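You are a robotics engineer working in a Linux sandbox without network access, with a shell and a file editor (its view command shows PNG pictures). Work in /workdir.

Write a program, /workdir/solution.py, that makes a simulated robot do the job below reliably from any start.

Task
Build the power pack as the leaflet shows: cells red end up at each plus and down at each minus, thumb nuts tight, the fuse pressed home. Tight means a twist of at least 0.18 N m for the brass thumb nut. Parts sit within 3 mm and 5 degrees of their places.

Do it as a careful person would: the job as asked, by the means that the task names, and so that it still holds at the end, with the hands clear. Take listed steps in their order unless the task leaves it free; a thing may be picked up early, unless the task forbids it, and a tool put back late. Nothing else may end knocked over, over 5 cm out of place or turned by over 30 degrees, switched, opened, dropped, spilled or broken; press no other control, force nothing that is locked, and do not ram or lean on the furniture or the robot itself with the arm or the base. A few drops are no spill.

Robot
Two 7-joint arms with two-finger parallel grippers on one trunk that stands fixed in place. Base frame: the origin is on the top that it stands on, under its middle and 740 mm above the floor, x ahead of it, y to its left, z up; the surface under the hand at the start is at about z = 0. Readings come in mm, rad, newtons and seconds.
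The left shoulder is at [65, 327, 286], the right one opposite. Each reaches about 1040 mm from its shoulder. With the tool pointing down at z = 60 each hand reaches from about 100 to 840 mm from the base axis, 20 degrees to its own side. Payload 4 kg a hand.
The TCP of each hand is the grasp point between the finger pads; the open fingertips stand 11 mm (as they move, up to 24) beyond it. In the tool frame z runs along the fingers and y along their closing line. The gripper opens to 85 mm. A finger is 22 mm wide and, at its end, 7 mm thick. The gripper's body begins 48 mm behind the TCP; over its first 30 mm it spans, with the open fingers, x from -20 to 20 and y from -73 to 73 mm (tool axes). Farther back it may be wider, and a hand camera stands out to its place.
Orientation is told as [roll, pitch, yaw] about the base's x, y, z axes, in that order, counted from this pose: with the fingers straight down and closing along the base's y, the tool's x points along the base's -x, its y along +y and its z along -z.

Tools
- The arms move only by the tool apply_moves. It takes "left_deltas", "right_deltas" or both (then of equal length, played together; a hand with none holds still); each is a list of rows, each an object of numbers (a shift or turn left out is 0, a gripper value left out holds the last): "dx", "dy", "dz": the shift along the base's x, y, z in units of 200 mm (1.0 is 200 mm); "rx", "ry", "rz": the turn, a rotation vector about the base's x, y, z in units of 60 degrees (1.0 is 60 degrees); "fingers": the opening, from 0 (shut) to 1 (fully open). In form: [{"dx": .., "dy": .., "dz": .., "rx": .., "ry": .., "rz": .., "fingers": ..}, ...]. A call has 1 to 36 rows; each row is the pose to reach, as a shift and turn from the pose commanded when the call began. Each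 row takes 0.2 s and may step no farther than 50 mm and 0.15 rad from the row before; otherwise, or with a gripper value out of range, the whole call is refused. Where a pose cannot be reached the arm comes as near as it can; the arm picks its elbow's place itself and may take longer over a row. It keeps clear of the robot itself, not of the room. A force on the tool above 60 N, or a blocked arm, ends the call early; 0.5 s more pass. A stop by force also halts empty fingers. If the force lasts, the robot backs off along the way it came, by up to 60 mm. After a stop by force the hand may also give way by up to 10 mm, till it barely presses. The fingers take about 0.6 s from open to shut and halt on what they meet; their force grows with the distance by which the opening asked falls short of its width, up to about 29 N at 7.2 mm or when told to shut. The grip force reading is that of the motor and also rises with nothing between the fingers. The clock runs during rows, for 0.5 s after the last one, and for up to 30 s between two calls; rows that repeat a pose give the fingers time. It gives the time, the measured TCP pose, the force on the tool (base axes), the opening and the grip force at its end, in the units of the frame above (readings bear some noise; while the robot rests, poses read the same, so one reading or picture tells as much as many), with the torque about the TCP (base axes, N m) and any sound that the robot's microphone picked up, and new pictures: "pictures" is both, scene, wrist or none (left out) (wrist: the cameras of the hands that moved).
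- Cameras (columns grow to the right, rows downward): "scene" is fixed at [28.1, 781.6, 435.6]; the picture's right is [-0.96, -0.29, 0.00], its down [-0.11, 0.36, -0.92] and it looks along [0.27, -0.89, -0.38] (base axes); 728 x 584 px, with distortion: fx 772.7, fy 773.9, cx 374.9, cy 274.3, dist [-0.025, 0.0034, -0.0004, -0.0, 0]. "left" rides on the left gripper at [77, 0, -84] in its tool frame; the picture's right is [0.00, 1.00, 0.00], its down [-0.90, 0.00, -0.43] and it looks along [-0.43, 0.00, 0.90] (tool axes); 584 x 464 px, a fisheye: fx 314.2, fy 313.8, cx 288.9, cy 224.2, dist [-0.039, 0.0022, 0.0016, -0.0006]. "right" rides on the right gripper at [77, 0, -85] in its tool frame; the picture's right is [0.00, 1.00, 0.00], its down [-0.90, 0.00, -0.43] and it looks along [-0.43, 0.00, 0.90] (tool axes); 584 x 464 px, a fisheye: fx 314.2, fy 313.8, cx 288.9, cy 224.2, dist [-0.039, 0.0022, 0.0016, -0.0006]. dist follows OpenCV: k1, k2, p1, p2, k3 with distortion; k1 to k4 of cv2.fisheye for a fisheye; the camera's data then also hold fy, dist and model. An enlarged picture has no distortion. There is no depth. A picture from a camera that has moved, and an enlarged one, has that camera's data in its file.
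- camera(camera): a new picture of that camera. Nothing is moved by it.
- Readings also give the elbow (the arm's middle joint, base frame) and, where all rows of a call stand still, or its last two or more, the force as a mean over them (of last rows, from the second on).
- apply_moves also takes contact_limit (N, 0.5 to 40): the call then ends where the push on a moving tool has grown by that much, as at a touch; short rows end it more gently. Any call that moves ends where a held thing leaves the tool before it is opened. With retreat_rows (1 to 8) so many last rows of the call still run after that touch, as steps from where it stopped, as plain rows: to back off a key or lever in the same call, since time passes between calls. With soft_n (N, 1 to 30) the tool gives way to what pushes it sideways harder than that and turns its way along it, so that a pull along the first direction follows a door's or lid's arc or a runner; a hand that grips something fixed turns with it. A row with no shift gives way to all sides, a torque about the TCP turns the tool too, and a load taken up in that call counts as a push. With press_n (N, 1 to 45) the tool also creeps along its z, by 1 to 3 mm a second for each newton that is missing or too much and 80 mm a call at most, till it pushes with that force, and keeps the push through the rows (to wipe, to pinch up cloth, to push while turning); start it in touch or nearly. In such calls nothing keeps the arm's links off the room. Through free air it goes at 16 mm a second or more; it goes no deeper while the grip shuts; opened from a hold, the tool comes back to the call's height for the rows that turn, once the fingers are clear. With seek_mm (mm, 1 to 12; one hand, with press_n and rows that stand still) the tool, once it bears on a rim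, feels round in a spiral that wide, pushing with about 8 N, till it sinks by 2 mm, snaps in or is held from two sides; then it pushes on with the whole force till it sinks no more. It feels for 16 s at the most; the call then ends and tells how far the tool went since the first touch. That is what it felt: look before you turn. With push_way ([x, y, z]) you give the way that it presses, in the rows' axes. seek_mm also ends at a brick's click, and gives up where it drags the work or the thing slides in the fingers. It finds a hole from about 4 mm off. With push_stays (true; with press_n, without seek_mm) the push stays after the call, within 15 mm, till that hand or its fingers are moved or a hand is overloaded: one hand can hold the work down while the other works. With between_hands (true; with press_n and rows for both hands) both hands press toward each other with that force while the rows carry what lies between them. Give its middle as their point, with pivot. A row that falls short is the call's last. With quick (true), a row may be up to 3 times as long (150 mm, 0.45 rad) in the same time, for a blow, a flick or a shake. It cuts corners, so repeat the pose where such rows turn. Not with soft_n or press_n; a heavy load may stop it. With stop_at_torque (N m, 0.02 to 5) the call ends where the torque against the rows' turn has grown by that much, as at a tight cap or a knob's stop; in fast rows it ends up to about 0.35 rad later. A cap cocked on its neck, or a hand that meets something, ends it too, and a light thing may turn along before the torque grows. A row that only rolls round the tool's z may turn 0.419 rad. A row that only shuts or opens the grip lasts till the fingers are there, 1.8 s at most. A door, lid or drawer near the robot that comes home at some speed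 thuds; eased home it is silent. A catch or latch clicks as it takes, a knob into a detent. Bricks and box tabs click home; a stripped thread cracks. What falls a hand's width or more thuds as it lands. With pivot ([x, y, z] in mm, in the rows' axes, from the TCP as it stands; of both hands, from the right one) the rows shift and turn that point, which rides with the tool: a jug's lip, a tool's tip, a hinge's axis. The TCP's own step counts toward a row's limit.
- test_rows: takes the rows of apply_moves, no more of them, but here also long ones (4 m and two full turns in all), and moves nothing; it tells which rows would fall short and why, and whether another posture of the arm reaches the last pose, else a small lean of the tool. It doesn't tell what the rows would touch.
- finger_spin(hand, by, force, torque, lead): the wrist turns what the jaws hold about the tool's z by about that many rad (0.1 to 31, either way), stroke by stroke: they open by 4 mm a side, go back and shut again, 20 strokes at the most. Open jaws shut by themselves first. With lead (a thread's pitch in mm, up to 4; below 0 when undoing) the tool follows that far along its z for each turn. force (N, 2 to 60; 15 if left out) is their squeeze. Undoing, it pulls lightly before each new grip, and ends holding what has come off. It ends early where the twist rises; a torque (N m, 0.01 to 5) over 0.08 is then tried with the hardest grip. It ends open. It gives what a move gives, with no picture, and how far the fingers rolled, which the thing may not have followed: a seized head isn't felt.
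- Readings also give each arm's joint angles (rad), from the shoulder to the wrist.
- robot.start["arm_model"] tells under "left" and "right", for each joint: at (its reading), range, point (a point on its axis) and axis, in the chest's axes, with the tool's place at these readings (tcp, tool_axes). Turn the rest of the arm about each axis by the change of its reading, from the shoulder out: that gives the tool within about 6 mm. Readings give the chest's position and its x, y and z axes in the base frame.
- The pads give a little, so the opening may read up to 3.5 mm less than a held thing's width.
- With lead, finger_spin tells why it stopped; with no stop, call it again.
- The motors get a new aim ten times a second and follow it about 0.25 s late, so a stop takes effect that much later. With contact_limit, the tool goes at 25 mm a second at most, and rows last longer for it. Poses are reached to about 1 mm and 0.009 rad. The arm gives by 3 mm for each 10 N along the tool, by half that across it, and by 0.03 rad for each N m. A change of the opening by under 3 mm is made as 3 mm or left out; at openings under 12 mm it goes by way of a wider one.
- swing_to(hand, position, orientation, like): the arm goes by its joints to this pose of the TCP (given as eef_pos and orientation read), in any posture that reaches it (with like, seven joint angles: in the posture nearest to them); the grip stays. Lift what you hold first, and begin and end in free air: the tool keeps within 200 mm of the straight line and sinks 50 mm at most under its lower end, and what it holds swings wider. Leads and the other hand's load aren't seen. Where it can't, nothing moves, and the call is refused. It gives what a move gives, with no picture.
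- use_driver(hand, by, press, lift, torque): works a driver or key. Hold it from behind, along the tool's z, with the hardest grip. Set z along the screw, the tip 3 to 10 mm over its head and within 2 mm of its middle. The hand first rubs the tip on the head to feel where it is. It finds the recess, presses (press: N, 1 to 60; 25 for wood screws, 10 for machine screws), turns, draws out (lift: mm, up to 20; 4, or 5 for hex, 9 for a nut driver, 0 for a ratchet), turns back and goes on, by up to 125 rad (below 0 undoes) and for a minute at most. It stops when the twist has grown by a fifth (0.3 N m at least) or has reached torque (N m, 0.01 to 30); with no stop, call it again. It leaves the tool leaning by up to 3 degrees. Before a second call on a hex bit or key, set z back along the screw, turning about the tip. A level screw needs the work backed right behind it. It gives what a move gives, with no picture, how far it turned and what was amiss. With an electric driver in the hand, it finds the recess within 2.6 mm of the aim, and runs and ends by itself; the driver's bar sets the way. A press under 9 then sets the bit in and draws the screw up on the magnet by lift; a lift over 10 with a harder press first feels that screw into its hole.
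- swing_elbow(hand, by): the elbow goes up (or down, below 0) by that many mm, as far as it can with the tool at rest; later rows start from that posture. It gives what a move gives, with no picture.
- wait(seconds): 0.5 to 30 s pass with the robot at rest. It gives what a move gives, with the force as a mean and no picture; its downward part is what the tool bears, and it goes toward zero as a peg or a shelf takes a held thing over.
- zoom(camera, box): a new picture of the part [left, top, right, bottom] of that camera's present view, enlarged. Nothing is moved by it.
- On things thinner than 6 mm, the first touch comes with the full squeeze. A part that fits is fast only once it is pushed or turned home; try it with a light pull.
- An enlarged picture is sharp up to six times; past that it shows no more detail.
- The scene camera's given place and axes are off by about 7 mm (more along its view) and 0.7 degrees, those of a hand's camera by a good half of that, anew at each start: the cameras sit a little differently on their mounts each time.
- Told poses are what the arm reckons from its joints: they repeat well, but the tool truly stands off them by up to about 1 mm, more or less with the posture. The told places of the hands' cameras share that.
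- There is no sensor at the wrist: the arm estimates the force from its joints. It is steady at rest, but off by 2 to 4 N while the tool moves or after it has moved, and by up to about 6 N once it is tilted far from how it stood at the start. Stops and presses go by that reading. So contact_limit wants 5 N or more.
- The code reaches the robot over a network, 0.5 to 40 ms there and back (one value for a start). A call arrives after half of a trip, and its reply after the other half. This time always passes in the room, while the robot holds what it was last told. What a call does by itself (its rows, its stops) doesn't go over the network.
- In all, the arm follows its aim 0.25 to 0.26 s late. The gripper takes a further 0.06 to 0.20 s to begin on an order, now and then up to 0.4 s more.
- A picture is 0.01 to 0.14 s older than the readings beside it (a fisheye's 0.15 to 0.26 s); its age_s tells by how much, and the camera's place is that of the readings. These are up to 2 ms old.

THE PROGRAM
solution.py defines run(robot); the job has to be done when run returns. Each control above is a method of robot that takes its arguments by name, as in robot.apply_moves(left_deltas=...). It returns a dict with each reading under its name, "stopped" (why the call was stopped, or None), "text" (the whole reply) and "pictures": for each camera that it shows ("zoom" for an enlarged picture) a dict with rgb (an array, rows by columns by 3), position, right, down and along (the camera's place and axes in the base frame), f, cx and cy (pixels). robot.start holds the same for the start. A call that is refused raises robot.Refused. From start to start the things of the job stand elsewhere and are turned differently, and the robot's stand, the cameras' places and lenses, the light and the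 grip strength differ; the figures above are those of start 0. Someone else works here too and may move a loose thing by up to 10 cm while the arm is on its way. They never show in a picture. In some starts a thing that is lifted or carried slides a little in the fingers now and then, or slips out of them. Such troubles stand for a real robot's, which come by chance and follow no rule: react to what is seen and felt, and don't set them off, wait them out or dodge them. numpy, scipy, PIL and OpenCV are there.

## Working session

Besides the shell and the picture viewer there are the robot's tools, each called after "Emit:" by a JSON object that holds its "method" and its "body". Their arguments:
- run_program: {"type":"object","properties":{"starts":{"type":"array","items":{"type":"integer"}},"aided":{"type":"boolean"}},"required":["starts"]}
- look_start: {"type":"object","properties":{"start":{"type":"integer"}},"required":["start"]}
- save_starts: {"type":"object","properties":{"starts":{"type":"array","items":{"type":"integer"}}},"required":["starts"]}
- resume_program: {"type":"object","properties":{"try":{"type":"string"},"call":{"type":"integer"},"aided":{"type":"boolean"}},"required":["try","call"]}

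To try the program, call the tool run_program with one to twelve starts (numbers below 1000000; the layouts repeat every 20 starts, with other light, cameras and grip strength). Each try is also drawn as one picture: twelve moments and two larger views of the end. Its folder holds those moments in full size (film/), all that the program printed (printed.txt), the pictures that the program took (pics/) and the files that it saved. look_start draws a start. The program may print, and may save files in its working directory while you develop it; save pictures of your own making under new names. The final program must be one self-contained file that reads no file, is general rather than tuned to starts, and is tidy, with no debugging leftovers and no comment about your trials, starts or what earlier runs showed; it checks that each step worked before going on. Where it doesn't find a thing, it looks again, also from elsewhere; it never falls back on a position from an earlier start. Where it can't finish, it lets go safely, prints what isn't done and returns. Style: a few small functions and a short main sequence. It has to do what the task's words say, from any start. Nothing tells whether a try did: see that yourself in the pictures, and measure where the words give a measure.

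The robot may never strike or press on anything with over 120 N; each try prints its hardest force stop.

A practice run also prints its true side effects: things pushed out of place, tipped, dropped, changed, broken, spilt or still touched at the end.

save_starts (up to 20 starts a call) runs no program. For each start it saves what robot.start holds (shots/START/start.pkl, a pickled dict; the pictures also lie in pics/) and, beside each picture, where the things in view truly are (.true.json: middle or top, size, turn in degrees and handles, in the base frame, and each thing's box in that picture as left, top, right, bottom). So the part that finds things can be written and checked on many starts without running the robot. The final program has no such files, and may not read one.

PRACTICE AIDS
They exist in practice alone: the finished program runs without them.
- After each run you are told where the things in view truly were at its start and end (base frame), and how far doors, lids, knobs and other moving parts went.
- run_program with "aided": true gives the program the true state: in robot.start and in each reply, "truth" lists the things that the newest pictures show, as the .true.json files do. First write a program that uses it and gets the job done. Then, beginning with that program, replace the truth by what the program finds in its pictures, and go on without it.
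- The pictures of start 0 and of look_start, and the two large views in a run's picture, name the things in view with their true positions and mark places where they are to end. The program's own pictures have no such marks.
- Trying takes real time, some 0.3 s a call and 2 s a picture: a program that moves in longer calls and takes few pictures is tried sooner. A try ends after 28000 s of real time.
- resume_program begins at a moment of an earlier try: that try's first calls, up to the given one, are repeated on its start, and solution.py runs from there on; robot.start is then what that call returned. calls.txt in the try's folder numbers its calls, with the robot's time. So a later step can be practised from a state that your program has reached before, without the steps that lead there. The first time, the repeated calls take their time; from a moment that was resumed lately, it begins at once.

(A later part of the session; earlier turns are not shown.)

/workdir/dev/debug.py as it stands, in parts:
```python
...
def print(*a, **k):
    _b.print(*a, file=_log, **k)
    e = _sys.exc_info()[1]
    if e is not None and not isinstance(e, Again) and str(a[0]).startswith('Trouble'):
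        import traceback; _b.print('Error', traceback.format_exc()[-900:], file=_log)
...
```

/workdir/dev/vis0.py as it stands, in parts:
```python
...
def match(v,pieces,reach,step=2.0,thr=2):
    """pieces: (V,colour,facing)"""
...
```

```bash
cd /workdir && cat src/g_job.py dev/debug.py; cat dev/sum.sh dev/log.py
```

```text
# ---------------------------------------------------------------- the job

STROKE, PITCH = 3 * 2 * np.pi / 14, 0.8
NUT_STARTED, NUT_HOME = PLATE_TOP + 14.5, PLATE_TOP + 9.7
FUSE_SEAT = frame((0, 0, PLATE_TOP + 20.6), UP * np.pi / 2)


def resting_places(bench, kind, goals):
    """Poses for a part on bare spots, each with the cost of getting from there to the goals."""
    room, places = bench.room(), []
    spots = [spot for spot in bench.spots if gap(np.array([[*spot, 0]]), room.balls) > 50]
    stable = [rest for rest in kind.rests if not (kind is FUSE and Part(kind, rest).upright)]
    for spot, rest in product(spots[::len(spots) // 5 + 1], stable[:1] + stable[1::2]):
        onward = make_plans(bench.arms, Part(kind, shifted(rest, spot)), goals, room) if goals else []
        places += [(onward[0].cost if onward else 40, shifted(rest, spot) @ turn) for turn in kind.turns]
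    return places


def first_plan(bench, part, goals):
    """The best plan for a part that the arm can follow."""
    for plan in make_plans(bench.arms, part, goals, bench.room(part))[:60:2]:
        arm = plan.arm
        bench.call_on(arm)
        there, on = arm.route(arm.aim, hover_over(plan.grasp), 150), arm.route(plan.grasp, plan.end, 170)
        if arm.can_follow(there + [plan.grasp] * 3 + on + [plan.end] * 3):
            return plan
    return None


def choose(bench, kind, goals):
    """Picks a part that has fallen on the pack, or else the one that needs the least turning.

    Gives a plan that takes it to a goal or, failing that, to a better place.
    """
    parts = sorted((p for p in bench.loose if p.kind is kind), key=lambda p: -round(p.pose[2, 2] * goals[0][1][2, 2]))
    parts = [part for part in parts if bench.is_over_pack(part.at)] or parts
    if not parts:
        raise Again(f"no {kind.name} is to be seen")
    for by_stages in (False, True):
        ends = resting_places(bench, kind, goals) if by_stages else goals
        for part in parts:
            plan = first_plan(bench, part, ends)
            if plan:
                return plan
    bench.bumps.clear()
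    bench.misses.append(parts[0])
    raise Again(f"no {kind.name} is within reach")


def confirmed_plan(bench, kind, goals):
    """A plan for a part whose pose a close look has confirmed."""
    plan, seen = choose(bench, kind, goals), []
    while not any(apart(plan.part.pose, part.pose) < 0.01 for part in seen):
        plan.arm.travel(hover_over(plan.grasp))
        seen.append(bench.measure(plan.arm, plan.part))
        plan = choose(bench, kind, goals)
    return plan


def fetch(bench, kind, goals):
    """Takes a part and lifts it. Where the fingers meet something else, that place is noted."""
    _, arm, part, grasp, _ = confirmed_plan(bench, kind, goals)
    held = Part(kind, inv(grasp) @ part.pose)
    opening = held.span + PLAY
    arm.grip(opening)
    arm.travel(hover_over(grasp))
    arm.reach(backed_off(grasp, (max(part.top, 25) - grasp[2, 3] + 28) / np.cos(lean_of(grasp))))
    if arm.feel(grasp, 7) < 3.5:
        arm.grip(0)
    if not arm.holds(held):
        if arm.read("grip_width") > held.span:
            tips = [(x, y * (opening / 2 + 3.5), fingertip(opening)) for x in (-7, 7) for y in (-1, 1)]
            bench.bumps += [(*tip, 3) for tip in apply(arm.pose, tips)]
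        arm.grip(opening)
        raise Again(f"the fingers did not close on the {kind.name}")
    bench.forget(part)
    arm.held = Part(kind, inv(arm.pose) @ part.pose)
    arm.held.pose[1, 3] = held.pose[1, 3]
    arm.rise()
    bench.measure_held(arm)
    return arm


def best_placing(bench, arm, goals):
    options = placings(arm, arm.held, goals, bench.room())
    return min(options, key=lambda option: option[0] + detour(arm, option[1]), default=(0, None))[1]


def let_go(arm):
    arm.grip(arm.read("grip_width") + 9)
    arm.held = None
    arm.rise()


def put_down(bench, arm, goals=()):
    """Sets the held part on a bare spot."""
    kind = arm.held.kind
    tool = best_placing(bench, arm, resting_places(bench, kind, goals))
    if tool is None:
        raise Again(f"there is no way to put the {kind.name} down")
    arm.travel(shifted(tool, UP * 40))
    arm.feel(shifted(tool, UP * -8), 6)
    bench.loose.insert(0, Part(kind, arm.pose @ arm.held.pose))
    let_go(arm)


def carry_to(bench, kind, seat):
    """Brings a part of this kind over its seat, by way of a bare spot if need be. Gives the arm and the turned seat."""
    goals = [(0, bench.chassis.pose @ seat @ turn) for turn in kind.turns]
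    if bench.busy_arm.held and (bench.attempt % 2 == 0 or not bench.busy_arm.holds(bench.busy_arm.held)):
        put_down(bench, bench.busy_arm, goals)
    for _ in range(3):
        arm = bench.busy_arm if bench.busy_arm.held else fetch(bench, kind, goals)
        tool = best_placing(bench, arm, goals)
        if tool is not None:
            arm.travel(shifted(tool, UP * (arm.height(tool) + 8 - tool[2, 3])))
            return arm, inv(bench.chassis.pose) @ tool @ arm.held.pose
        put_down(bench, arm, goals)
    raise Again(f"the {kind.name} cannot be brought to its seat")


def line_up(bench, arm, seat, entry):
    """Measures the seat and the held part, and brings it to where it enters. Gives the tool's pose at the seat."""
    hover, kind = arm.aim, arm.held.kind
    if kind is PLATE:
        arm.reach(hover @ frame((0, 75, 0)))
    bench.measure_pack(arm)
    if kind is PLATE:
        arm.reach(hover)
    if kind is NUT:
        studs = Part(STUD_TIPS, bench.chassis.pose)
        view = bench.look(arm, studs, rod(20, PLATE_TOP, STUD_TOP, seat[0, 3]))
        bench.chassis = Part(CHASSIS, fit(view, studs, (2, 2, 0.01, 0.001, 0.001, 0.001), 2).part.pose)
    bench.measure_held(arm)
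    nudge = apply(spin(2.4 * bench.attempt), X * 1.2 * (bench.attempt > 3))
    tool = shifted(bench.chassis.pose @ seat @ inv(arm.held.pose), nudge)
    arm.reach(shifted(tool, UP * (entry + 3)), contact_limit=14)
    return tool


def install(bench, kind, seat, entry):
    """Sets a part on its seat, which it enters over the last `entry` mm."""
    arm, seat = carry_to(bench, kind, seat)
    tool = line_up(bench, arm, seat, entry)
    if arm.feel(shifted(tool, UP * -2), 7) > 2 + entry / 2:
        raise Again(f"the {kind.name} does not go in")
    let_go(arm)
    bench.fitted.append((kind, seat))
    bench.check_seated(arm, kind, seat)


def stand_over(bench, place, turns, swing=0.0):
    """Brings an upright hand over a place on the pack, in a turn from which it can swing both ways."""
    def cost(option):
        arm, tool = option[0], bench.chassis.pose @ frame(place) @ option[1]
        poses = [shifted(tool, UP * 50) @ spin(angle) for angle in np.linspace(-swing, swing, 5)]
        return awkwardness(arm, poses, 40, bench.room()) + detour(arm, tool)

    arm, turn = min(product(bench.arms, [DOWN @ turn for turn in turns]), key=cost)
    bench.call_on(arm)
    arm.travel(shifted(bench.chassis.pose @ frame(place) @ turn, UP * 60))
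    bench.measure_pack(arm)
    return arm, bench.chassis.pose @ frame(place) @ turn


def run_down(arm, square):
    """Spins a nut down in strokes that clear the terminals, until two in a row stop at the torque."""
    stops = 0
    for _ in range(45):
        stroke = STROKE / 2 if stops else STROKE
        arm.reach(square @ spin(-stroke / 2))
        reply = arm.call("finger_spin", hand=arm.name, by=stroke, force=15, torque=0.22, lead=PITCH)
        arm.aim, stops = arm.pose, stops + 1 if "torque" in (reply["stopped"] or "") else 0
        if stops == 2:
            return
    raise Again("the nut does not come tight")


def tighten(bench, x):
    """Screws a nut down, then gives it a last firm turn while pressing on it, so that the pack cannot turn along."""
    arm, tool = stand_over(bench, (x, 0, PLATE_TOP + 6.5), spins(2), STROKE / 2)
    square = backed_off(tool, fingertip(NUT.width))
    arm.grip(38)
    arm.reach(shifted(square, UP * 20))
    if arm.feel(square, 7) > 3.5:
        raise Again("the fingers met something on the way to the nut")
    run_down(arm, square)
    arm.reach(square @ spin(-0.35))
    arm.grip(0)
    arm.move(shifted(arm.aim, UP * -4))
    arm.follow(line(arm.aim, arm.aim @ spin(0.9), turn_step=0.03), stop_at_torque=0.4)
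    arm.grip(38)
    arm.rise()
    bench.check_seated(arm, NUT, frame((x, 0, NUT_HOME)))


def fit_nut(bench, x):
    seat = frame((x, 0, NUT_STARTED))
    if not bench.adopt(NUT, seat):
        install(bench, NUT, seat, STUD_TOP + 9.7 - NUT_STARTED)
    tighten(bench, x)


def find_slot(arm, tool, across):
    """Dabs the fuse's blades on the holder, side by side, till they sink a little deeper than on its rim."""
    def dab(offset):
        goal = shifted(tool, across * offset)
        arm.reach(shifted(goal, UP * 13))
        height = arm.feel(goal, 6)
        arm.reach(shifted(goal, UP * 13))
        return height

    heights = {}
    for offset in sorted(np.arange(-4.8, 5, 1.2), key=abs):
        heights[offset] = dab(offset)
        for tried, height in heights.items():
            if 1.4 < max(heights.values()) - height < 4.5:
                return shifted(tool, across * tried)
    raise Again("the fuse does not find its slot")


def plug_fuse(bench):
    """Pushes the fuse in, and lets go only once it has snapped in or withstands a light pull."""
    arm, seat = carry_to(bench, FUSE, FUSE_SEAT)
    tool = find_slot(arm, line_up(bench, arm, seat, 10), (bench.chassis.pose @ seat)[:3, 0])
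    arm.reach(shifted(tool, UP * 13))
    arm.move(shifted(tool, UP * -16), 8, contact_limit=26)
    if "snap" not in arm.readings["text"]:
        arm.move(arm.pose)
        if not arm.move(shifted(arm.aim, UP * 9), 8, contact_limit=6):
            raise Again("the fuse does not snap in")
        arm.move(shifted(arm.aim, UP * -6), 8, contact_limit=10)
    let_go(arm)
    bench.fitted.append((FUSE, seat))


def press_fuse(bench):
    """Presses the fuse home with the shut fingertips."""
    arm, tool = stand_over(bench, apply(FUSE_SEAT, UP * 10.6), spins(12))
    touch = backed_off(tool, fingertip(0))
    arm.grip(0)
    arm.reach(shifted(touch, UP * 12))
    arm.move(shifted(touch, UP * -16), 4, contact_limit=30)
    arm.reach(shifted(touch, UP * 40), 12)
    arm.grip(60)
    bench.check_seated(arm, FUSE, FUSE_SEAT)


def fit_fuse(bench):
    if not bench.adopt(FUSE, FUSE_SEAT):
        plug_fuse(bench)
    press_fuse(bench)


def set_up(bench):
    for arm in bench.arms:
        bench.calibrate(arm)
    bench.survey()


def clear_away(bench):
    for arm in sorted(bench.arms, key=lambda arm: arm.parked):
        if arm.held:
            put_down(bench, arm)
        bench.park(arm)


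def recover(bench):
    """After a mishap: lifts the hand clear and finds out anew where things are."""
    arm = bench.busy_arm
    if arm.read("grip_width") < 3:
        arm.held = None
    elif not arm.held:
        arm.grip(arm.read("grip_width") + 4)
    arm.rise()
    if not arm.held:
        arm.grip(85)
    bench.find_pack(arm)
    if not arm.held:
        bench.survey()


def insist(bench, action, *arguments):
    """Does a step, anew after each mishap; tells whether it worked in the end."""
    fitted = list(bench.fitted)
    for attempt in range(10):
        bench.attempt, bench.fitted = attempt, list(fitted)
        try:
            if attempt:
                recover(bench)
            action(bench, *arguments)
            return True
        except (Again, ValueError, IndexError, cv2.error) as trouble:
            print(f"Trouble: {trouble}.")
    return False


def steps():
    """The leaflet's steps in their order: a name, an action and its arguments."""
    yield "finding the parts", set_up
    for sign, attitude, columns in (("plus", STANDING, COLUMNS[::2]), ("minus", FLIPPED, COLUMNS[1::2])):
        for x, y in product(columns, ROWS):
            yield f"a cell at {sign}", install, CELL, frame((x, y, 40.3)) @ attitude, BLOCK_TOP - 7.5
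    for x in STUDS:
        yield "a spacer tube", install, TUBE, frame((x, 0, 38.3)), STUD_TOP - 4
    yield "the contact plate", install, PLATE, frame((0, 0, PLATE_TOP)), STUD_TOP - PLATE_TOP + 4
    for x in STUDS:
        yield "a thumb nut", fit_nut, x
    yield "the fuse", fit_fuse


def run(robot):
    bench, to_do = Bench(robot), list(steps())
    while to_do and insist(bench, *to_do[0][1:]):
        to_do.pop(0)
    insist(bench, clear_away)
    if to_do:
        print("Not done:", "; ".join(step[0] for step in to_do))


# ======================= development layer =======================
import time as _time, pickle as _pickle, sys as _sys
np.set_printoptions(suppress=True, precision=2, linewidth=200)
_T = {'t': 0, 'truth': None, 'n': 0, 'pics': [], 'calls': 0}
import builtins as _b
_log = open('log.txt', 'w', buffering=1)
def print(*a, **k):
    _b.print(*a, file=_log, **k)
    e = _sys.exc_info()[1]
    if e is not None and not isinstance(e, Again) and str(a[0]).startswith('Trouble'):
        import traceback; _b.print('Error', traceback.format_exc()[-900:], file=_log)
_call = Arm.call
def _logged(self, control, **a):
    _T['calls'] += 1
    try: r = _call(self, control, **a)
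    except Again as e:
        print('  !!', control, e); raise
    if r.get('truth'): _T['truth'] = r['truth']
    if control == 'test_rows':
        if 'short' in r['text']: print('  test_rows', self.name, r['text'][:230])
    elif control in ('wait', 'zoom', 'camera') and not _T.get('all'): pass
    elif 'time' in r:
        rows = a.get(self.name + '_deltas', [])
        opts = {k: v for k, v in a.items() if 'deltas' not in k and k != 'hand'}
        known = ('time', 'left_', 'right_', 'chest')
        extra = [l for l in r['text'].split('\n') if not l.startswith(known) and 'joints allow' not in l]
        extra = [l.replace('the force on the tool', 'F')[:150] for l in extra]
        if control == 'swing_elbow': extra = [self.read('joint angles'), self.read('elbow')]
        print(f"  #{_T['calls']} {r['time']:.1f} {self.name[0]} {control[:5]} n{len(rows)} {opts or ''} p{self.read('eef_pos')} o{np.degrees(self.read('orientation')).round(1)} F{self.read('force')} M{self.read('moment')} w{self.read('grip_width')}/{self.read('gripper_force')} q{self.read('joint angles').round(1)}", *extra)
    return r
Arm.call = _logged
_fit = fit
def fit(view, part, spread, reach=4, floor=-10, basis=np.eye(4)):
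    f = _fit(view, part, spread, reach, floor, basis)
    if _T.get('quiet'): return f
    d = inv(basis)[:3, :3] @ (f.part.at - part.at); w = inv(basis)[:3, :3] @ turn_between(part.pose, f.part.pose)
    _T['n'] += 1
    print(f"  fit{_T['n']} {part.kind.name} s={f.score:.2f} at{f.part.at} d{d} turn{np.degrees(w).round(1)} z{f.part.pose[:3,2]}")
    ims = []
    for m in [f.source]:
        view = m.view; im = view.data['rgb'][:, :, ::-1].copy()
        try:
            pts = outline(view, part.kind, f.part.pose)[0]; world = apply(f.part.pose, pts); px = view.project(world)
            for u, ok in zip(px, view.shows(world, px) & (world[:, 2] > floor)):
                cv2.circle(im, tuple(int(np.clip(x, -999, 999) * 16) for x in u), 14, (0, 0, 255) if ok else (255, 0, 0), -1, cv2.LINE_AA, 4)
            for u in m.edges[abs(m.misfit(f.part.pose, view.pose)) < max(0.35, m.size)]: cv2.circle(im, tuple(int(x * 16) for x in u), 16, (0, 255, 0), -1, cv2.LINE_AA, 4)
        except Exception as e: print('draw', e)
        ims.append(cv2.resize(im, (int(im.shape[1] * 584 / im.shape[0]), 584)))
    cv2.imwrite(f"fit{_T['n']:03d}.jpg", np.hstack(ims))
    return f
_KINDS = {k.name: k for k in (CELL, TUBE, PLATE, NUT, FUSE, CHASSIS)}
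def _save(b, name):
    enc = lambda p: p and (p.kind.name, p.pose)
    _pickle.dump(dict(loose=[enc(p) for p in b.loose], fitted=[(k.name, s) for k, s in b.fitted], chassis=enc(b.chassis), leaflet=b.leaflet, spots=b.spots,
        arms=[(a.mount, enc(a.held), a.parked) for a in b.arms]), open(f'{name}.pkl', 'wb'))
    print('SAVED', name, 'at call', _T['calls'])
def _load(b, path):
    d = _pickle.load(open(path, 'rb')); dec = lambda p: p and Part(_KINDS[p[0]], p[1])
    b.loose = [dec(p) for p in d['loose']]; b.fitted = [(_KINDS[k], s) for k, s in d['fitted']]; b.chassis = dec(d['chassis'])
    b.leaflet, b.spots = d.get('leaflet', X * 500), d.get('spots', [])
    for a, (m, h, p) in zip(b.arms, d['arms']): a.mount, a.held, a.parked = m, dec(h), p
_insist = insist
def insist(bench, action, *arguments):
    k = _T['step'] = _T.get('step', -1) + 1
    print(f'STEP {k} {action.__name__} {arguments[0].name if arguments and hasattr(arguments[0], "name") else ""} real {_time.time() - _T["t0"]:.0f}')
    _save(bench, f'step{k:02d}')
    return _insist(bench, action, *arguments)
_T['t0'] = _time.time()
_survey = Bench.survey
def _s(self):
    _survey(self)
    print('SURVEY leaflet', self.leaflet, 'spots', len(self.spots), [(p.kind.name[:4], *p.at[:2].astype(int).tolist(), round(p.pose[2, 2])) for p in self.loose])
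Bench.survey = _s
_first_plan = first_plan
def first_plan(bench, part, goals):
    t = _time.time(); p = _first_plan(bench, part, goals)
    print('  PLAN', part.kind.name, part.at, goals[0][1][:3, 3] if goals else None, p and (p.arm.name, round(float(p.cost), 2), 'lean', round(np.degrees(lean_of(p.grasp))), round(np.degrees(lean_of(p.end)))), f'{_time.time() - t:.1f}s')
    return p
_feel = Arm.feel
def _f(self, goal, force):
    r = _feel(self, goal, force); print(f'  FEEL left {r:.1f}'); return r
Arm.feel = _f
_check_seated = Bench.check_seated
def _i(self, arm, kind, seat):
    r = False
    try: _check_seated(self, arm, kind, seat); r = True
    finally:
        at = (self.chassis.pose @ seat)[:3, 3]
        t = min([t for t in _T['truth'] or [] if kind.name in t.get('name', '')] or [{}], key=lambda t: norm(np.array(t.get('centre', (0, 0, 0))) - at))
        print('  SEATED', kind.name, r, 'at', at, 'up' if seat[2, 2] > 0 else 'down', 'truth', t.get('name'), t.get('centre'), t.get('tilt'))
Bench.check_seated = _i
_solve = solve_mount
def solve_mount(fits):
    m, e = _solve(fits); print('  MOUNT', m[:3, 3], turn_between(np.eye(4), m) * 1000, round(e, 2)); return m, e
def _resume(robot, folder, first, last=99, skip=(), saved=None):
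    """goes on from the state saved before a step"""
    bench = Bench(robot); _load(bench, f'/workdir/runs/{folder}/step{saved or first:02d}.pkl')
    bench.surveys = 1
    for k, step in enumerate(steps()):
        _T['step'] = k - 1
        if first <= k <= last and k not in skip and not insist(bench, *step[1:]): break
    _save(bench, 'end')
    return bench
def _truth_parts(truth):
    out = []
    for t in truth:
        c = np.array(t['centre'], float); yaw = np.radians(t['yaw']); n = t['name']
        if 'chassis' in n: out.append(Part(CHASSIS, frame([c[0], c[1], 0], UP * yaw)))
        elif n == 'pack cell' and t['tilt'] in (0, 180): out.append(Part(CELL, frame(c - [0, 0, .5]) @ (FLIPPED if t['tilt'] else np.eye(4))))
        elif 'tube' in n: out.append(Part(TUBE, frame(c)))
        elif 'plate' in n: out.append(Part(PLATE, frame([c[0], c[1], c[2] - 4], UP * yaw)))
        elif 'nut' in n: out.append(Part(NUT, frame(c + [0, 0, 2])))
        elif 'fuse' in n:
            P = frame(c, UP * yaw) @ frame(turn=X * np.radians(t['tilt'])) @ spin(np.pi / 2) @ frame((0, 0, 4.6))
            out.append(Part(FUSE, P))
    return out
_view = Arm.view
def _v(self, control="camera", **box):
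    v = _view(self, control, **box); d = inv(self.camera) @ inv(self.pose) @ v.told
    if not near(d, np.eye(4), 0.35): print('  CAMERA off', d[:3, 3], turn_between(np.eye(4), d) * 1000)
    return v
Arm.view = _v
#!/bin/bash
# sum.sh run-folder-prefix : short account of tries
for d in /workdir/runs/$1*; do echo "== $(basename $d) $(grep '^STEP' $d/log.txt | tail -1)"; grep -h "^STEP\|Trouble\|Not done\|!!\|Error\|thud\|crack\|left the tool" $d/log.txt | sed 's/^STEP \([0-9]*\) .*/S\1/; s/^ *\(#[0-9]* [0-9.]*\) .* \(heard.*\|stopped in.*\)/\1 \2/; s/; the commanded.*//; s/^Trouble: //' | cut -c1-${2:-120} | awk '/^S[0-9]/{s=$0;next}{print s": "$0}' | uniq -c | sed 's/^ *1 //; s/^ *//'; tail -n 8 $d/printed.txt | cut -c1-200; done
#!/usr/bin/env python3
"""log.py try from to [width]: compact log between two line numbers or patterns"""
import sys,re,glob
d=glob.glob('/workdir/runs/*'+sys.argv[1]+'*')[0]; L=open(d+'/log.txt').read().split('\n')
def pos(p,after=0):
    if p.isdigit(): return int(p)
    for i in range(after,len(L)):
        if re.search(p,L[i]): return i
    return len(L)
a=pos(sys.argv[2]); b=pos(sys.argv[3],a+1); w=int(sys.argv[4]) if len(sys.argv)>4 else 170
fits=[]
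def tidy(s): return re.sub(r'\[ +','[',re.sub(r' +',' ',s.strip())).replace(' ]',']').replace('. ',' ').replace('.]',']')
def flush():
    global fits
    if fits:
        kinds={}
        for f in fits: kinds.setdefault(f.split(' s=')[0].split(' ',1)[1],[]).append(f)
        for k,fs in kinds.items(): print('  ',max(fs,key=lambda f:float(f.split(' s=')[1][:4]))[:w],f'(of {len(fs)})' if len(fs)>1 else '')
    fits=[]
for l in L[a:b]:
    t=tidy(l)
    if t.startswith('fit'): fits.append(t); continue
    flush()
    if t.startswith(('test_rows','SAVED')): continue
    if 'q' not in sys.argv[5:]: t=re.sub(r' q\[[^]]*\]','',t)
    if 'M' not in sys.argv[5:]: t=re.sub(r' M\[[^]]*\]','',t)
    t=re.sub(r'stopped in row (\d+) \(\w+ hand\): ',r'STOP\1 ',t).replace('F changed by as much as was','touch').replace("'contact_limit'",'c').replace(' apply','')
    t=re.sub(r'touch given[^;]*;?|; the commanded.*','touch',t)
    print(t[:w])
flush()
```

```bash
cd /workdir && python3 dev/log.py 037_start48 'STEP 14' 'STEP 15' 200 | grep -v "CAMERA" | head -120
```

```text
STEP 14 fit_fuse real 1878
PLAN fuse [207.5 -260 12.3] [366.05 -23.91 97.93] None 0.1s
PLAN fuse [207.5 -260 12.3] [200 -80 8.3] ('left', 13.07, 'lean', 0, 0) 2.2s
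#790 1750.5 l n8 p[206.9 -260.2 134.2] o[0.1 0.4 120.2] F[-1.3 1.2 0.9] w38.0/0.0
   fit652 fuse s=0.82 at[206.82 -260.04 9.58] d[-2.18 2.56 -2.72] turn[-0 -0 7.6] z[-0.61 0.79 -0] (of 23)
PLAN fuse [206.82 -260.04 9.58] [366.05 -23.91 97.93] None 0.1s
PLAN fuse [206.82 -260.04 9.58] [200 -80 8.3] ('left', 13.0, 'lean', 0, 0) 2.7s
#794 1761.1 l n1 p[206.9 -260.2 134.2] o[0.1 0.4 120.2] F[-1.3 1.2 1] w40.8/0.1
#795 1762.3 l n3 p[206.6 -260.2 133.9] o[0.2 0.4 127.7] F[0 0.1 -0.2] w40.8/0.0
#796 1763.4 l n3 p[206.7 -260.1 53.7] o[0.1 0.4 127.6] F[-2.3 -1 0.1] w40.8/0.0
#797 1764.9 l n3 {c: 7} p[206.8 -260 30.2] o[0.1 0.3 127.7] F[-1.7 0.9 2.3] w40.8/0.0
FEEL left 0.3
#798 1766.0 l n1 p[207.5 -260.5 31.6] o[0 0.4 127.7] F[-1.7 0.9 3.2] w29.2/39.4
#799 1768.4 l n9 p[206.9 -259.8 149.8] o[0.1 0.3 127.7] F[-1.2 0.9 0.6] w29.2/40.0
   fit667 fuse s=0.78 at[205.7 -259.18 128] d[-0.67 0.61 -0.15] turn[0 -0.3 -0.1] z[-0.61 0.79 0.01] 
#802 1778.9 l n12 p[261.5 -79.1 69.2] o[-0.1 0.5 -164.8] F[-1.3 -1.8 1.9] w29.2/40.1
#803 1781.7 l n6 {c: 6} p[261.2 -79.8 23.8] o[0.2 0.7 -164.9] F[-0.9 0.3 2.4] w29.2/40.2 STOP6 touch askedtouch
FEEL left 2.0
#804 1782.6 l n1 p[260.7 -79 23.7] o[0.2 0.7 -164.9] F[-0.9 -0.5 1.3] w38.0/0.1
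#805 1785.0 l n9 p[260.8 -79 144.3] o[0.3 0.7 -164.9] F[-0.7 -1.3 1.3] w38.0/0.1
PLAN fuse [260.3 -80.74 2.29] [366.05 -23.91 97.93] ('left', 13.84, 'lean', 42, 48) 0.4s
#807 1788.0 l n8 p[196.3 -96.9 84.1] o[0.3 42.3 -164.5] F[-1.9 -1.4 3.1] w38.0/0.0
   fit668 fuse s=0.98 at[262.23 -81.17 2.69] d[-0.07 -0.43 0.43] turn[-0 -0 0.1] z[-0.97 -0.26 -0] (of 15)
PLAN fuse [261.54 -81.35 4.3] [366.05 -23.91 97.93] ('left', 12.49, 'lean', 42, 48) 0.4s
#811 1791.0 l n1 p[196.3 -96.9 84.2] o[0.3 42.3 -164.5] F[-1.9 -1.4 3.1] w40.8/0.0
#812 1792.1 l n3 p[198.3 -97.9 85.7] o[0.2 42.2 -164.5] F[-1.1 -1.6 1.7] w40.8/0.0
#813 1793.1 l n2 p[226.9 -90.1 52.3] o[0.1 42.2 -164.6] F[-2.3 -1.5 0.8] w40.8/0.0
#814 1795.1 l n5 {c: 7} p[250.6 -83.7 25.4] o[0.2 42.1 -164.5] F[-3.3 -1.9 0.5] w40.8/0.1
FEEL left -0.2
#815 1796.0 l n1 p[250.7 -83.5 25.5] o[0.1 42.1 -164.5] F[-2.8 -2.4 0.9] w29.2/39.4
#816 1798.3 l n9 p[250.2 -83.5 146.3] o[0.2 42 -164.5] F[-1.8 -0.7 0] w29.2/39.9
   fit687 fuse s=0.80 at[261.89 -82.09 122.29] d[0.77 1.69 -1.32] turn[-0.1 0 0.2] z[-0.97 -0.26 -0] (of 8)
#819 1805.7 l n28 p[343.6 -32.4 151.4] o[-1.1 -47.7 19.6] F[-0.9 -1.7 2.6] w29.2/39.8
   fit691 contact plate s=0.66 at[366.34 -24.36 77.07] d[0.32 -0.49 -0.26] turn[-0.2 0.3 0.1] z[0.01 0 1] (of 7)
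   fit700 fuse s=0.44 at[364.9 -23.92 140.33] d[-4.04 -0.32 -0.79] turn[0 0.2 -0] z[0 0.01 1] (of 20)
#824 1810.3 l n1 {c: 14} p[343.8 -32.5 121.4] o[-1.1 -47.7 19.5] F[0.3 -1 2.7] w29.2/39.9
#825 1811.1 l n1 p[344.6 -33 121.8] o[-0.4 -47.5 19.1] F[-0.1 0.2 1.8] w29.2/39.8
#826 1812.2 l n2 {c: 6} p[344.9 -33.6 117.6] o[-0.5 -47.5 19.1] F[-0.5 0.5 2] w29.2/39.7 STOP2 touch askedtouch
#827 1813.3 l n2 {c: 6} p[344.2 -33 117.9] o[-0.4 -47.5 19] F[-1.4 0.2 1.7] w29.2/39.8 STOP2 touch askedtouch
FEEL left 9.1
#828 1814.0 l n1 p[344.8 -33.3 122] o[-1.2 -47.6 19.1] F[-0.1 -0.7 -1.7] w29.2/40.1
#829 1814.7 l n1 p[343 -33.3 121.9] o[-1.1 -47.7 19] F[0.2 -0.5 0.3] w29.2/39.8
#830 1815.9 l n2 {c: 6} p[343.5 -33.2 117.4] o[-1 -47.8 19.2] F[1.2 -0.8 1] w29.2/40.2 STOP2 touch askedtouch
#831 1816.8 l n2 {c: 6} p[343.8 -33.8 117.9] o[-0.9 -47.7 19.3] F[0.6 -0.4 2] w29.2/40.0 STOP2 touch askedtouch
FEEL left 9.0
#832 1817.6 l n1 p[343.2 -33.2 121.8] o[-0.2 -47.5 18.8] F[1.3 -1.3 0.1] w29.2/40.1
#833 1818.3 l n1 p[346.1 -32.8 121.8] o[-0.2 -47.5 18.8] F[-0.5 0.8 1.1] w29.2/40.0
#834 1819.6 l n2 {c: 6} p[346.3 -31.4 116.3] o[-0.1 -47.7 18.8] F[-0.9 2 0.7] w29.2/39.4 STOP2 touch askedtouch
#835 1820.6 l n1 {c: 6} p[346.2 -31.5 116.7] o[-0.1 -47.8 18.8] F[1.4 1.6 0.8] w29.2/39.4 STOP1 touch askedtouch
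FEEL left 7.9
#836 1821.3 l n1 p[345.1 -33.9 120.7] o[-1 -47.4 19.4] F[0.4 0.1 0.5] w29.2/40.1
#837 1822.0 l n1 p[345.4 -32.7 122.5] o[-0.4 -47.2 19] F[0.3 -0.3 0.1] w29.2/39.9
#838 1822.8 l n1 p[342.3 -33.5 122.3] o[-0.3 -47.3 18.9] F[0.8 0.1 0.7] w29.2/40.1
#839 1823.9 l n2 {c: 6} p[342.4 -33.5 118] o[-0.4 -47.3 19] F[0.5 0.2 1.5] w29.2/40.0 STOP2 touch askedtouch
#840 1824.9 l n2 {c: 6} p[342.4 -33.6 117.9] o[-0.6 -47.4 19.2] F[0.2 -0.3 1] w29.2/39.8 STOP2 touch askedtouch
FEEL left 9.0
#841 1825.6 l n1 p[342.3 -33.2 122.1] o[-0.4 -47.9 18.6] F[-0.1 -1 0.5] w29.2/39.9
#842 1826.4 l n1 p[347.2 -33 121.8] o[-0.4 -47.9 18.6] F[-1.5 -1.3 1.6] w29.2/40.3
#843 1827.5 l n2 {c: 6} p[347.2 -33 117.4] o[-0.7 -48.3 18.9] F[-0.8 -1.2 2.3] w29.2/40.1 STOP2 touch askedtouch
#844 1828.6 l n2 {c: 6} p[347.1 -33.1 117.5] o[-1 -47.9 19.2] F[-0.4 -1.4 2.4] w29.2/39.4 STOP2 touch askedtouch
FEEL left 8.7
#845 1829.3 l n1 p[346.4 -31.7 122.5] o[-0.2 -46.9 19.1] F[-0.5 -0.6 -0.1] w29.2/39.7
#846 1830.0 l n1 p[346.7 -32.4 120.9] o[-0.6 -47.5 18.9] F[-1.2 -0.1 0] w29.2/39.8
#847 1830.8 l n1 p[341.1 -34.3 121] o[-0.5 -47.9 18.9] F[0.7 0 -0.5] w29.2/39.9
#848 1831.9 l n2 {c: 6} p[341.6 -34.5 117.6] o[-0.5 -48 18.8] F[-1.1 -0.3 3.7] w29.2/39.7 STOP2 touch askedtouch
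#849 1832.9 l n2 {c: 6} p[341.5 -34.4 117.8] o[-0.7 -47.5 19] F[-1.3 -0.9 3.6] w29.2/39.7 STOP2 touch askedtouch
FEEL left 8.9
#850 1833.7 l n1 p[341.5 -33.9 121.5] o[-0.7 -47.5 19] F[-1 -1 0.8] w29.2/39.5
#851 1834.4 l n1 p[347.8 -31.7 122.1] o[-0.8 -47.5 19] F[-1.9 -0.4 1.7] w29.2/39.4
#852 1835.6 l n2 {c: 6} p[348 -31.8 117.6] o[-1 -47.8 19.3] F[-0.8 -1.6 2] w29.2/40.4 STOP2 touch askedtouch
#853 1836.6 l n2 {c: 6} p[348 -32 117.6] o[-0.7 -48 19.1] F[-1 -2.2 2.2] w29.2/39.5 STOP2 touch askedtouch
FEEL left 8.8
#854 1837.3 l n1 p[348.2 -32.2 122.2] o[-0.2 -47.3 18.8] F[-0.3 -1.2 -0.5] w29.2/40.0
#855 1838.1 l n1 p[339.7 -34.2 122] o[-0.2 -47.4 18.7] F[1.6 -0.4 2.4] w29.2/39.8
#856 1839.1 l n2 {c: 6} p[339.9 -34.7 108.7] o[-0.2 -47.4 18.7] F[1 -1 4.1] w29.2/39.9
FEEL left -0.2
#857 1839.9 l n1 p[340.6 -34.7 121.6] o[-0.2 -47.3 18.8] F[-0.1 -0.2 -0.9] w29.2/40.1
#858 1840.6 l n1 p[349.2 -31.5 121.9] o[-0.2 -47.3 18.8] F[-2 -0.7 1.6] w29.2/39.6
#859 1841.7 l n2 {c: 6} p[349.5 -32.1 117.8] o[-0.3 -47.3 18.8] F[-0.4 0.1 2.7] w29.2/40.2 STOP2 touch askedtouch
#860 1842.8 l n2 {c: 6} p[349.3 -31.8 117.8] o[-0.9 -47.5 19.8] F[-0.8 -0.3 2.9] w29.2/40.0 STOP2 touch askedtouch
FEEL left 9.0
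#861 1843.5 l n1 p[349.1 -31.4 122.3] o[-0.8 -47.5 18.9] F[-1.2 -2.9 0.5] w29.2/39.3
Trouble: the fuse does not find its slot.
#862 1844.6 l n3 p[348.8 -31.4 152.5] o[-0.9 -47.4 18.9] F[-2.7 -1 0.9] w29.2/40.4
#863 1847.8 l n13 p[289.9 0.3 270.2] o[-0.2 0 90.1] F[0.4 -0.7 -1.1] w29.2/39.8
   fit718 contact plate s=0.95 at[366.2 -24.5 76.82] d[-0.14 -0.13 -0.25] turn[-0.1 -0 -0] z[0.01 0 1] 
#868 1853.2 l n13 p[343.7 -33.6 150.6] o[-0.5 -47.7 18.8] F[0.1 -0.4 2.4] w29.2/39.7
   fit719 contact plate s=0.70 at[366.49 -24.65 77.11] d[0.29 -0.15 0.29] turn[0 0.1 0] z[0.01 0 1] (of 7)
   fit727 fuse s=0.43 at[367.86 -24.14 137.74] d[-0.12 -0.16 3] turn[0.2 0.1 -0.2] z[0.01 0 1] (of 20)
Trouble: the fuse is not in the fingers as it was.
#873 1857.1 l n2 p[344.4 -32.4 167.2] o[-0.5 -47.7 18.9] F[-1.2 -2.4 -1.2] w29.2/40.0
#874 1860.3 l n13 p[289.5 0 270] o[0 0 90.1] F[0 -1.1 -0.9] w29.2/39.4
   fit746 contact plate s=0.94 at[366.07 -24.68 76.86] d[-0.41 -0.03 -0.26] turn[0 -0.1 -0] z[0.01 0 1] 
#879 1873.3 l n18 p[249 -81.7 71.5] o[-0.1 42.1 -164.8] F[-0.4 -1.8 2.2] w29.2/39.7
#880 1876.0 l n7 {c: 6} p[248.7 -81.8 27.8] o[-0.1 42.1 -164.8] F[-2.6 -1.8 4.5] w29.2/39.9 STOP7 touch askedtouch
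#881 1877.0 l n1 {c: 6} p[248.5 -81.8 27.7] o[-0.1 42.1 -164.8] F[-2.1 -1.6 3.3] w29.2/40.0 STOP1 touch askedtouch
FEEL left 3.8
#882 1878.0 l n1 p[248.5 -81.8 27.6] o[-0.1 42.1 -164.8] F[-1.7 -1.7 2.5] w38.0/0.1
#883 1880.3 l n9 p[248.6 -81.3 148.3] o[0 42 -164.8] F[-0.7 -1.3 -0.7] w38.0/0.1
PLAN fuse [259.52 -80.25 4.07] [366.21 -24.65 97.46] ('left', 12.7, 'lean', 42, 48) 0.3s
#885 1881.9 l n4 p[197.1 -96.7 84.8] o[-0.1 42 -165.1] F[-1.6 -1.5 2.6] w38.0/0.1
   fit747 fuse s=0.98 at[264.81 -78.74 3.25] d[-0.71 -0.49 -0.76] turn[-0 -0 0.2] z[-0.96 -0.26 -0] (of 15)
PLAN fuse [264.37 -78.86 4.3] [366.21 -24.65 97.46] ('left', 12.57, 'lean', 42, 48) 0.3s
#889 1884.9 l n1 p[197.2 -96.7 85.1] o[-0.1 42 -165.1] F[-1.6 -1.5 2.6] w41.2/0.0
#890 1886.2 l n3 p[202.3 -95.3 86] o[0 42 -164.6] F[-1.2 -1.5 1.7] w41.2/0.1
#891 1887.2 l n2 p[231.1 -87.4 53] o[-0.2 42 -164.5] F[-1.7 -0.8 2] w41.2/0.0
#892 1889.2 l n5 {c: 7} p[253.9 -81.1 25.7] o[-0.1 42 -164.5] F[-2.1 -3.6 3] w41.2/0.0
FEEL left -0.3
#893 1890.1 l n1 p[253.8 -81.1 25.8] o[-0.1 42 -165] F[-3.2 -3.4 3.1] w29.2/40.0
#894 1892.4 l n9 p[254.1 -81.2 146.1] o[0 41.9 -164.5] F[-1 0.6 0.9] w29.2/39.6
   fit766 fuse s=0.79 at[264.69 -79.99 122.06] d[0.56 1.67 -2.04] turn[0.1 -0 -0] z[-0.96 -0.27 0] (of 8)
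#897 1899.8 l n28 p[344.7 -33.4 150.7] o[0.2 -47.8 18.6] F[-1.5 -2.5 2] w29.2/40.1
   fit770 contact plate s=0.67 at[366.39 -24.59 77.14] d[0.32 0.09 0.28] turn[-0 0.1 -0.1] z[0.01 0 1] (of 7)
   fit782 fuse s=0.45 at[365.94 -24.8 140.87] d[3.65 -0.41 -1.01] turn[-0.1 0 0.1] z[0 0 1] (of 20)
#902 1904.5 l n1 {c: 14} p[344.8 -32.8 120.6] o[0.1 -47.3 18.3] F[-1.3 -0.9 3.7] w29.2/39.8
#903 1905.2 l n1 p[345 -32.8 120.8] o[0.1 -47.4 18.3] F[-1.3 -0.8 3.6] w29.2/39.4
#904 1906.4 l n2 {c: 6} p[345.4 -33.1 116.9] o[-0.2 -47.7 18.7] F[-1.2 -0.9 3.5] w29.2/40.4 STOP2 touch askedtouch
#905 1907.4 l n2 {c: 6} p[345 -33.5 117] o[0.5 -47.5 18.2] F[-2.3 0.3 3.3] w29.2/39.7 STOP2 touch askedtouch
FEEL left 9.2
#906 1908.2 l n1 p[344.7 -32.4 120.4] o[0.5 -47.5 17.7] F[-2.1 0.6 2.3] w29.2/39.9Traceback (most recent call last):
  File "/workdir/dev/log.py", line 23, in <module>
    flush()
    ~~~~~^^
  File "/workdir/dev/log.py", line 18, in flush
    for k,fs in kinds.items(): print('  ',max(fs,key=lambda f:float(f.split(' s=')[1][:4]))[:w],f'(of {len(fs)})' if len(fs)>1 else '')
                               ~~~~~^^^^^^^^^^^^^^^^^^^^^^^^^^^^^^^^^^^^^^^^^^^^^^^^^^^^^^^^^^^^^^^^^^^^^^^^^^^^^^^^^^^^^^^^^^^^^^^^^^^
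BrokenPipeError: [Errno 32] Broken pipe
```

```bash
cd /workdir && grep -h "SEATED cell" runs/037_*/log.txt | awk '{print $3, $(NF)}' | head -0; grep -h "SEATED cell" runs/037_*/log.txt | sed 's/at \[[^]]*\]//; s/\[[^]]*\]//' | sort | uniq -c | sort -rn | head; grep -h "CAMERA" runs/037_start48/log.txt | head -20
```

```text
     48   SEATED cell True  up truth pack cell  0
     48   SEATED cell True  down truth pack cell  180
  CAMERA off [ 1.28 -1.58 -0.8 ] [-0.57 -1.43 -0.66]
  CAMERA off [ 1.28 -1.58 -0.8 ] [-0.66 -1.33 -0.66]
  CAMERA off [ 0.02 -0.54 -0.28] [-0.25  0.01 -1.34]
  CAMERA off [ 1.31 -1.55 -0.96] [ 0.27 -1.16 -0.47]
  CAMERA off [ 3.   -0.8  -0.51] [ 0.01 -0.06  0.26]
  CAMERA off [2.   0.64 0.14] [ 0.07  1.41 -1.43]
  CAMERA off [-1.32  0.64  0.14] [0.45 0.49 0.67]
  CAMERA off [-1.22  0.86  0.07] [2.34 0.28 0.68]
  CAMERA off [-0.22 -0.26 -0.39] [0.49 0.6  0.06]
  CAMERA off [-1.64  0.65  0.25] [1.36 1.15 1.46]
  CAMERA off [-1.06  2.1   0.34] [2.81 0.03 0.13]
  CAMERA off [0.45 2.02 0.57] [2.01 0.24 1.41]
  CAMERA off [-1.16  1.96  0.6 ] [ 2.45 -0.36  0.91]
  CAMERA off [0.42 1.96 0.77] [ 1.49 -0.45  1.16]
  CAMERA off [-1.29  0.32  0.04] [0.75 0.4  2.07]
  CAMERA off [ 2.76 -0.78 -0.53] [ 1.38 -0.71 -1.76]
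  CAMERA off [ 2.24  0.24 -0.16] [ 0.35  1.26 -1.73]
  CAMERA off [ 0.74 -1.25 -0.92] [ 0.24 -0.23 -1.1 ]
  CAMERA off [ 0.45 -1.4  -0.41] [-0.14 -0.29 -1.13]
  CAMERA off [ 0.57 -1.43 -0.62] [-0.1  -0.76 -1.54]
```

```bash
cd /workdir/runs/037_start48 && ls | grep -v "^fit\|^step" ; ls pics | wc -l; ls pics | head -8; cat pics/$(ls pics | grep json | sed -n 10p) | head -c 900; echo; head -c 1500 calls.txt
```

```text
calls.txt
film
film.png
log.txt
pics
printed.txt
solution.py
410
000_left.json
000_left.png
000_right.json
000_right.png
000_scene.json
000_scene.png
001_left.json
001_left.png
{"position": [418.8, -87.0, 235.6], "right": [-0.1573, -0.9876, -0.0011], "down": [-0.8936, 0.1419, 0.4258], "along": [-0.4203, 0.0679, -0.9049], "f": 605.2, "cx": 467.6, "cy": 424.8, "age_s": 0.177}
1 0.1 s camera
2 0.1 s camera
3 7.9 s apply_moves
4 8.8 s apply_moves
5 12.2 s apply_moves
6 13.2 s wait
7 13.3 s camera
8 18.0 s wait
9 18.1 s zoom
10 21.1 s apply_moves
11 22.2 s wait
12 22.2 s zoom
13 25.3 s apply_moves
14 26.3 s wait
15 26.3 s zoom
16 29.6 s apply_moves
17 30.6 s wait
18 30.6 s zoom
19 33.7 s apply_moves
20 34.7 s wait
21 34.8 s zoom
22 39.4 s apply_moves
23 45.3 s apply_moves
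24 46.3 s wait
25 46.4 s camera
26 47.4 s wait
27 47.5 s zoom
28 50.3 s apply_moves
29 51.4 s wait
30 51.4 s zoom
31 54.4 s apply_moves
32 55.5 s wait
33 55.5 s zoom
34 58.7 s apply_moves
35 59.8 s wait
36 59.8 s zoom
37 62.9 s apply_moves
38 63.9 s wait
39 64.0 s zoom
40 67.4 s apply_moves
41 68.5 s wait
42 68.5 s camera
43 71.3 s apply_moves
44 72.3 s wait
45 72.3 s camera
46 77.7 s apply_moves
47 78.8 s wait
48 78.8 s camera
49 84.8 s apply_moves
50 88.9 s apply_moves
51 90.0 s wait
52 90.0 s camera
53 92.8 s apply_moves
54 93.8 s wait
55 93.8 s camera
56 99.2 s apply_moves
57 100.2 s wait
58 100.3 s camera
59 130.3 s test_rows
60 132.0 s apply_moves
61 133.0 s wait
62 133.1 s zoom
63 137.0 s apply_moves
64 142.0 s swing_to
65 142.2 s test_rows
66 143.5 s apply_moves
67 147.1 s apply_moves
68 147.8 s apply_moves
69 149.2 s apply_moves
70 150.3 s apply_moves
71 152.4 s apply_moves
72 153.5 s wait
73 153.5 s zoom
74 155.5 s apply_moves
75 156.5 s apply_moves
76 157.8 s apply_moves
77 159.8 s apply_moves
78 160.8 s wait
79 160.9 s camera
80 161.9 s wait
81 161.9 s zoom
82 164.4 s ap
```

```bash
cd /workdir && cat > /tmp/camoff.py <<'EOF'
import re,sys,glob,numpy as np
from scipy.spatial.transform import Rotation as R
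np.set_printoptions(suppress=True,precision=2,linewidth=200)
DOWN=R.from_rotvec([0,np.pi,0]).as_matrix()
C=np.array([[0,1,0],[-0.9,0,-0.43],[-0.43,0,0.9]]).T
for d in sorted(glob.glob('runs/037_*'))[:6]:
    rows={'l':[],'r':[]};last=None
    for l in open(d+'/log.txt'):
        m=re.match(r'\s+#\d+ [\d.]+ ([lr]) .* p\[([^]]*)\] o\[([^]]*)\].* w([\d.]+)/.* q\[([^]]*)\]',l)
        if m: last=(m[1],np.array(m[2].split(),float),np.array(m[3].split(),float),float(m[4]),np.array(m[5].split(),float))
        m=re.match(r'\s+CAMERA off \[([^]]*)\] \[([^]]*)\]',l)
        if m and last: rows[last[0]].append((*last[1:],np.array(m[1].split(),float),np.array(m[2].split(),float)))
    for k,rs in rows.items():
        if len(rs)<10: continue
        out=[]
        for model in ('yaw','yaw+pos','yaw+q'):
            A=[];b=[]
            for p,o,w,q,t,r in rs:
                Rt=R.from_euler('xyz',o,degrees=True).as_matrix()@DOWN
                cols=[np.eye(3),Rt]
                if 'pos' in model: cols+=[np.eye(3)*x/100 for x in p-[300,0,150]]
                if 'q' in model.split('+'): cols+=[np.eye(3)*f(x) for x in q for f in (np.sin,np.cos)]
                A.append(np.hstack(cols)); b.append(Rt@C@t)
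            A=np.vstack(A);b=np.concatenate(b);x=np.linalg.lstsq(A,b,rcond=None)[0]
            out.append(f'{model} rms {np.std(A@x-b):.2f}'+(f' {x[:6]}' if model=='yaw' else ''))
        print(d[-7:],k,len(rs),f'raw {np.sqrt(np.mean(b**2)):.2f}',*out)
EOF
python3 /tmp/camoff.py
```

```text
start42 l 91 raw 1.38 yaw rms 0.16 [ 1.56 -0.25  0.38  1.32  0.2   0.04] yaw+pos rms 0.16 yaw+q rms 0.14
start42 r 61 raw 1.40 yaw rms 0.15 [-1.02 -0.93 -0.35 -1.17  1.24 -0.28] yaw+pos rms 0.14 yaw+q rms 0.12
start48 l 124 raw 1.32 yaw rms 0.16 [ 0.3  -1.38  0.46  0.48  1.42  0.38] yaw+pos rms 0.16 yaw+q rms 0.15
start48 r 67 raw 0.97 yaw rms 0.15 [-1.13  0.5   0.27 -1.   -0.27  0.01] yaw+pos rms 0.14 yaw+q rms 0.12
start51 l 62 raw 1.36 yaw rms 0.15 [ 0.55  1.44  0.61  0.74 -1.46  0.76] yaw+pos rms 0.14 yaw+q rms 0.12
start51 r 49 raw 1.44 yaw rms 0.16 [ 0.68 -1.29 -0.08  0.62  1.27  0.08] yaw+pos rms 0.15 yaw+q rms 0.12
start52 l 66 raw 1.56 yaw rms 0.17 [ 1.28 -0.63  0.53  1.65  1.05  0.35] yaw+pos rms 0.16 yaw+q rms 0.14
start52 r 53 raw 1.24 yaw rms 0.19 [-1.11 -0.58 -0.29 -1.31  0.83 -0.27] yaw+pos rms 0.18 yaw+q rms 0.15
start53 l 51 raw 1.71 yaw rms 0.15 [ 0.97 -1.33  0.62  1.15  1.71  0.91] yaw+pos rms 0.14 yaw+q rms 0.11
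start53 r 64 raw 1.48 yaw rms 0.17 [-1.45 -0.04 -0.11 -1.54  0.29  0.12] yaw+pos rms 0.16 yaw+q rms 0.14
start54 l 43 raw 1.06 yaw rms 0.15 [-0.02  1.37  0.41 -0.05 -1.13  0.48] yaw+pos rms 0.14 yaw+q rms 0.11
start54 r 68 raw 1.24 yaw rms 0.15 [ 0.93 -0.64 -0.05  0.97  0.55 -0.05] yaw+pos rms 0.15 yaw+q rms 0.13
```

```bash
cd /workdir && dev/sum.sh 037 110 | grep -v "^$" | head -90
```

```text
== 037_start42 STEP 15 clear_away  real 1809
2 S9: the spacer tube does not go in.
S12: the fingers did not close on the thumb nut.
S14: no fuse is within reach.
S14: #716 1529.0 stopped in row 30 (right hand): the held thing left the tool
S14: the right hand did not get there: stopped in row 30 (right hand): the held thing left the tool
== 037_start48 STEP 15 clear_away  real 2161
S1: #74 155.5 stopped in row 6 (left hand): the held thing left the tool
S1: the left hand did not get there: stopped in row 6 (left hand): the held thing left the tool
S4: #189 336.6 stopped in row 8 (right hand): the held thing left the tool
S4: the cell is not in the fingers as it was.
S9: the spacer tube is not where it was.
S10: the fingers did not close on the spacer tube.
S10: the spacer tube is not where it was.
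S13: #655 1321.5 stopped in row 5 (left hand): the held thing left the tool
S13: the thumb nut is not in the fingers as it was.
S14: the fuse does not find its slot.
S14: the fuse is not in the fingers as it was.
4 S14: the fuse does not find its slot.
== 037_start51 STEP 15 clear_away  real 1580
== 037_start52 STEP 15 clear_away  real 1512
S12: the fingers did not close on the thumb nut.
== 037_start53 STEP 15 clear_away  real 1472
S14: the fuse does not snap in.
== 037_start54 STEP 15 clear_away  real 1421
== 037_start57 STEP 15 clear_away  real 1700
S4: the cell is not in the fingers as it was.
S14: the fingers did not close on the fuse.
S14: the fuse is not in the fingers as it was.
== 037_start59 STEP 15 clear_away  real 1817
2 S4: the cell is not in the fingers as it was.
S12: #400 560.3 stopped in row 8 (left hand): the held thing left the tool
S12: the thumb nut is not in the fingers as it was.
S13: the fingers did not close on the thumb nut.
2 S13: the thumb nut is not where it was.
S14: the fuse is not in the fingers as it was.
S14: the fuse does not snap in.
== 037_start64 STEP 15 clear_away  real 1489
S13: the thumb nut does not go in.
== 037_start66 STEP 15 clear_away  real 1658
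3 S10: the spacer tube is not where it was.
== 037_start75 STEP 15 clear_away  real 1582
S2: #95 171.6 stopped in row 6 (left hand): the held thing left the tool
S2: the cell is not in the fingers as it was.
S13: the fingers did not close on the thumb nut.
== 037_start78 STEP 15 clear_away  real 1478
```

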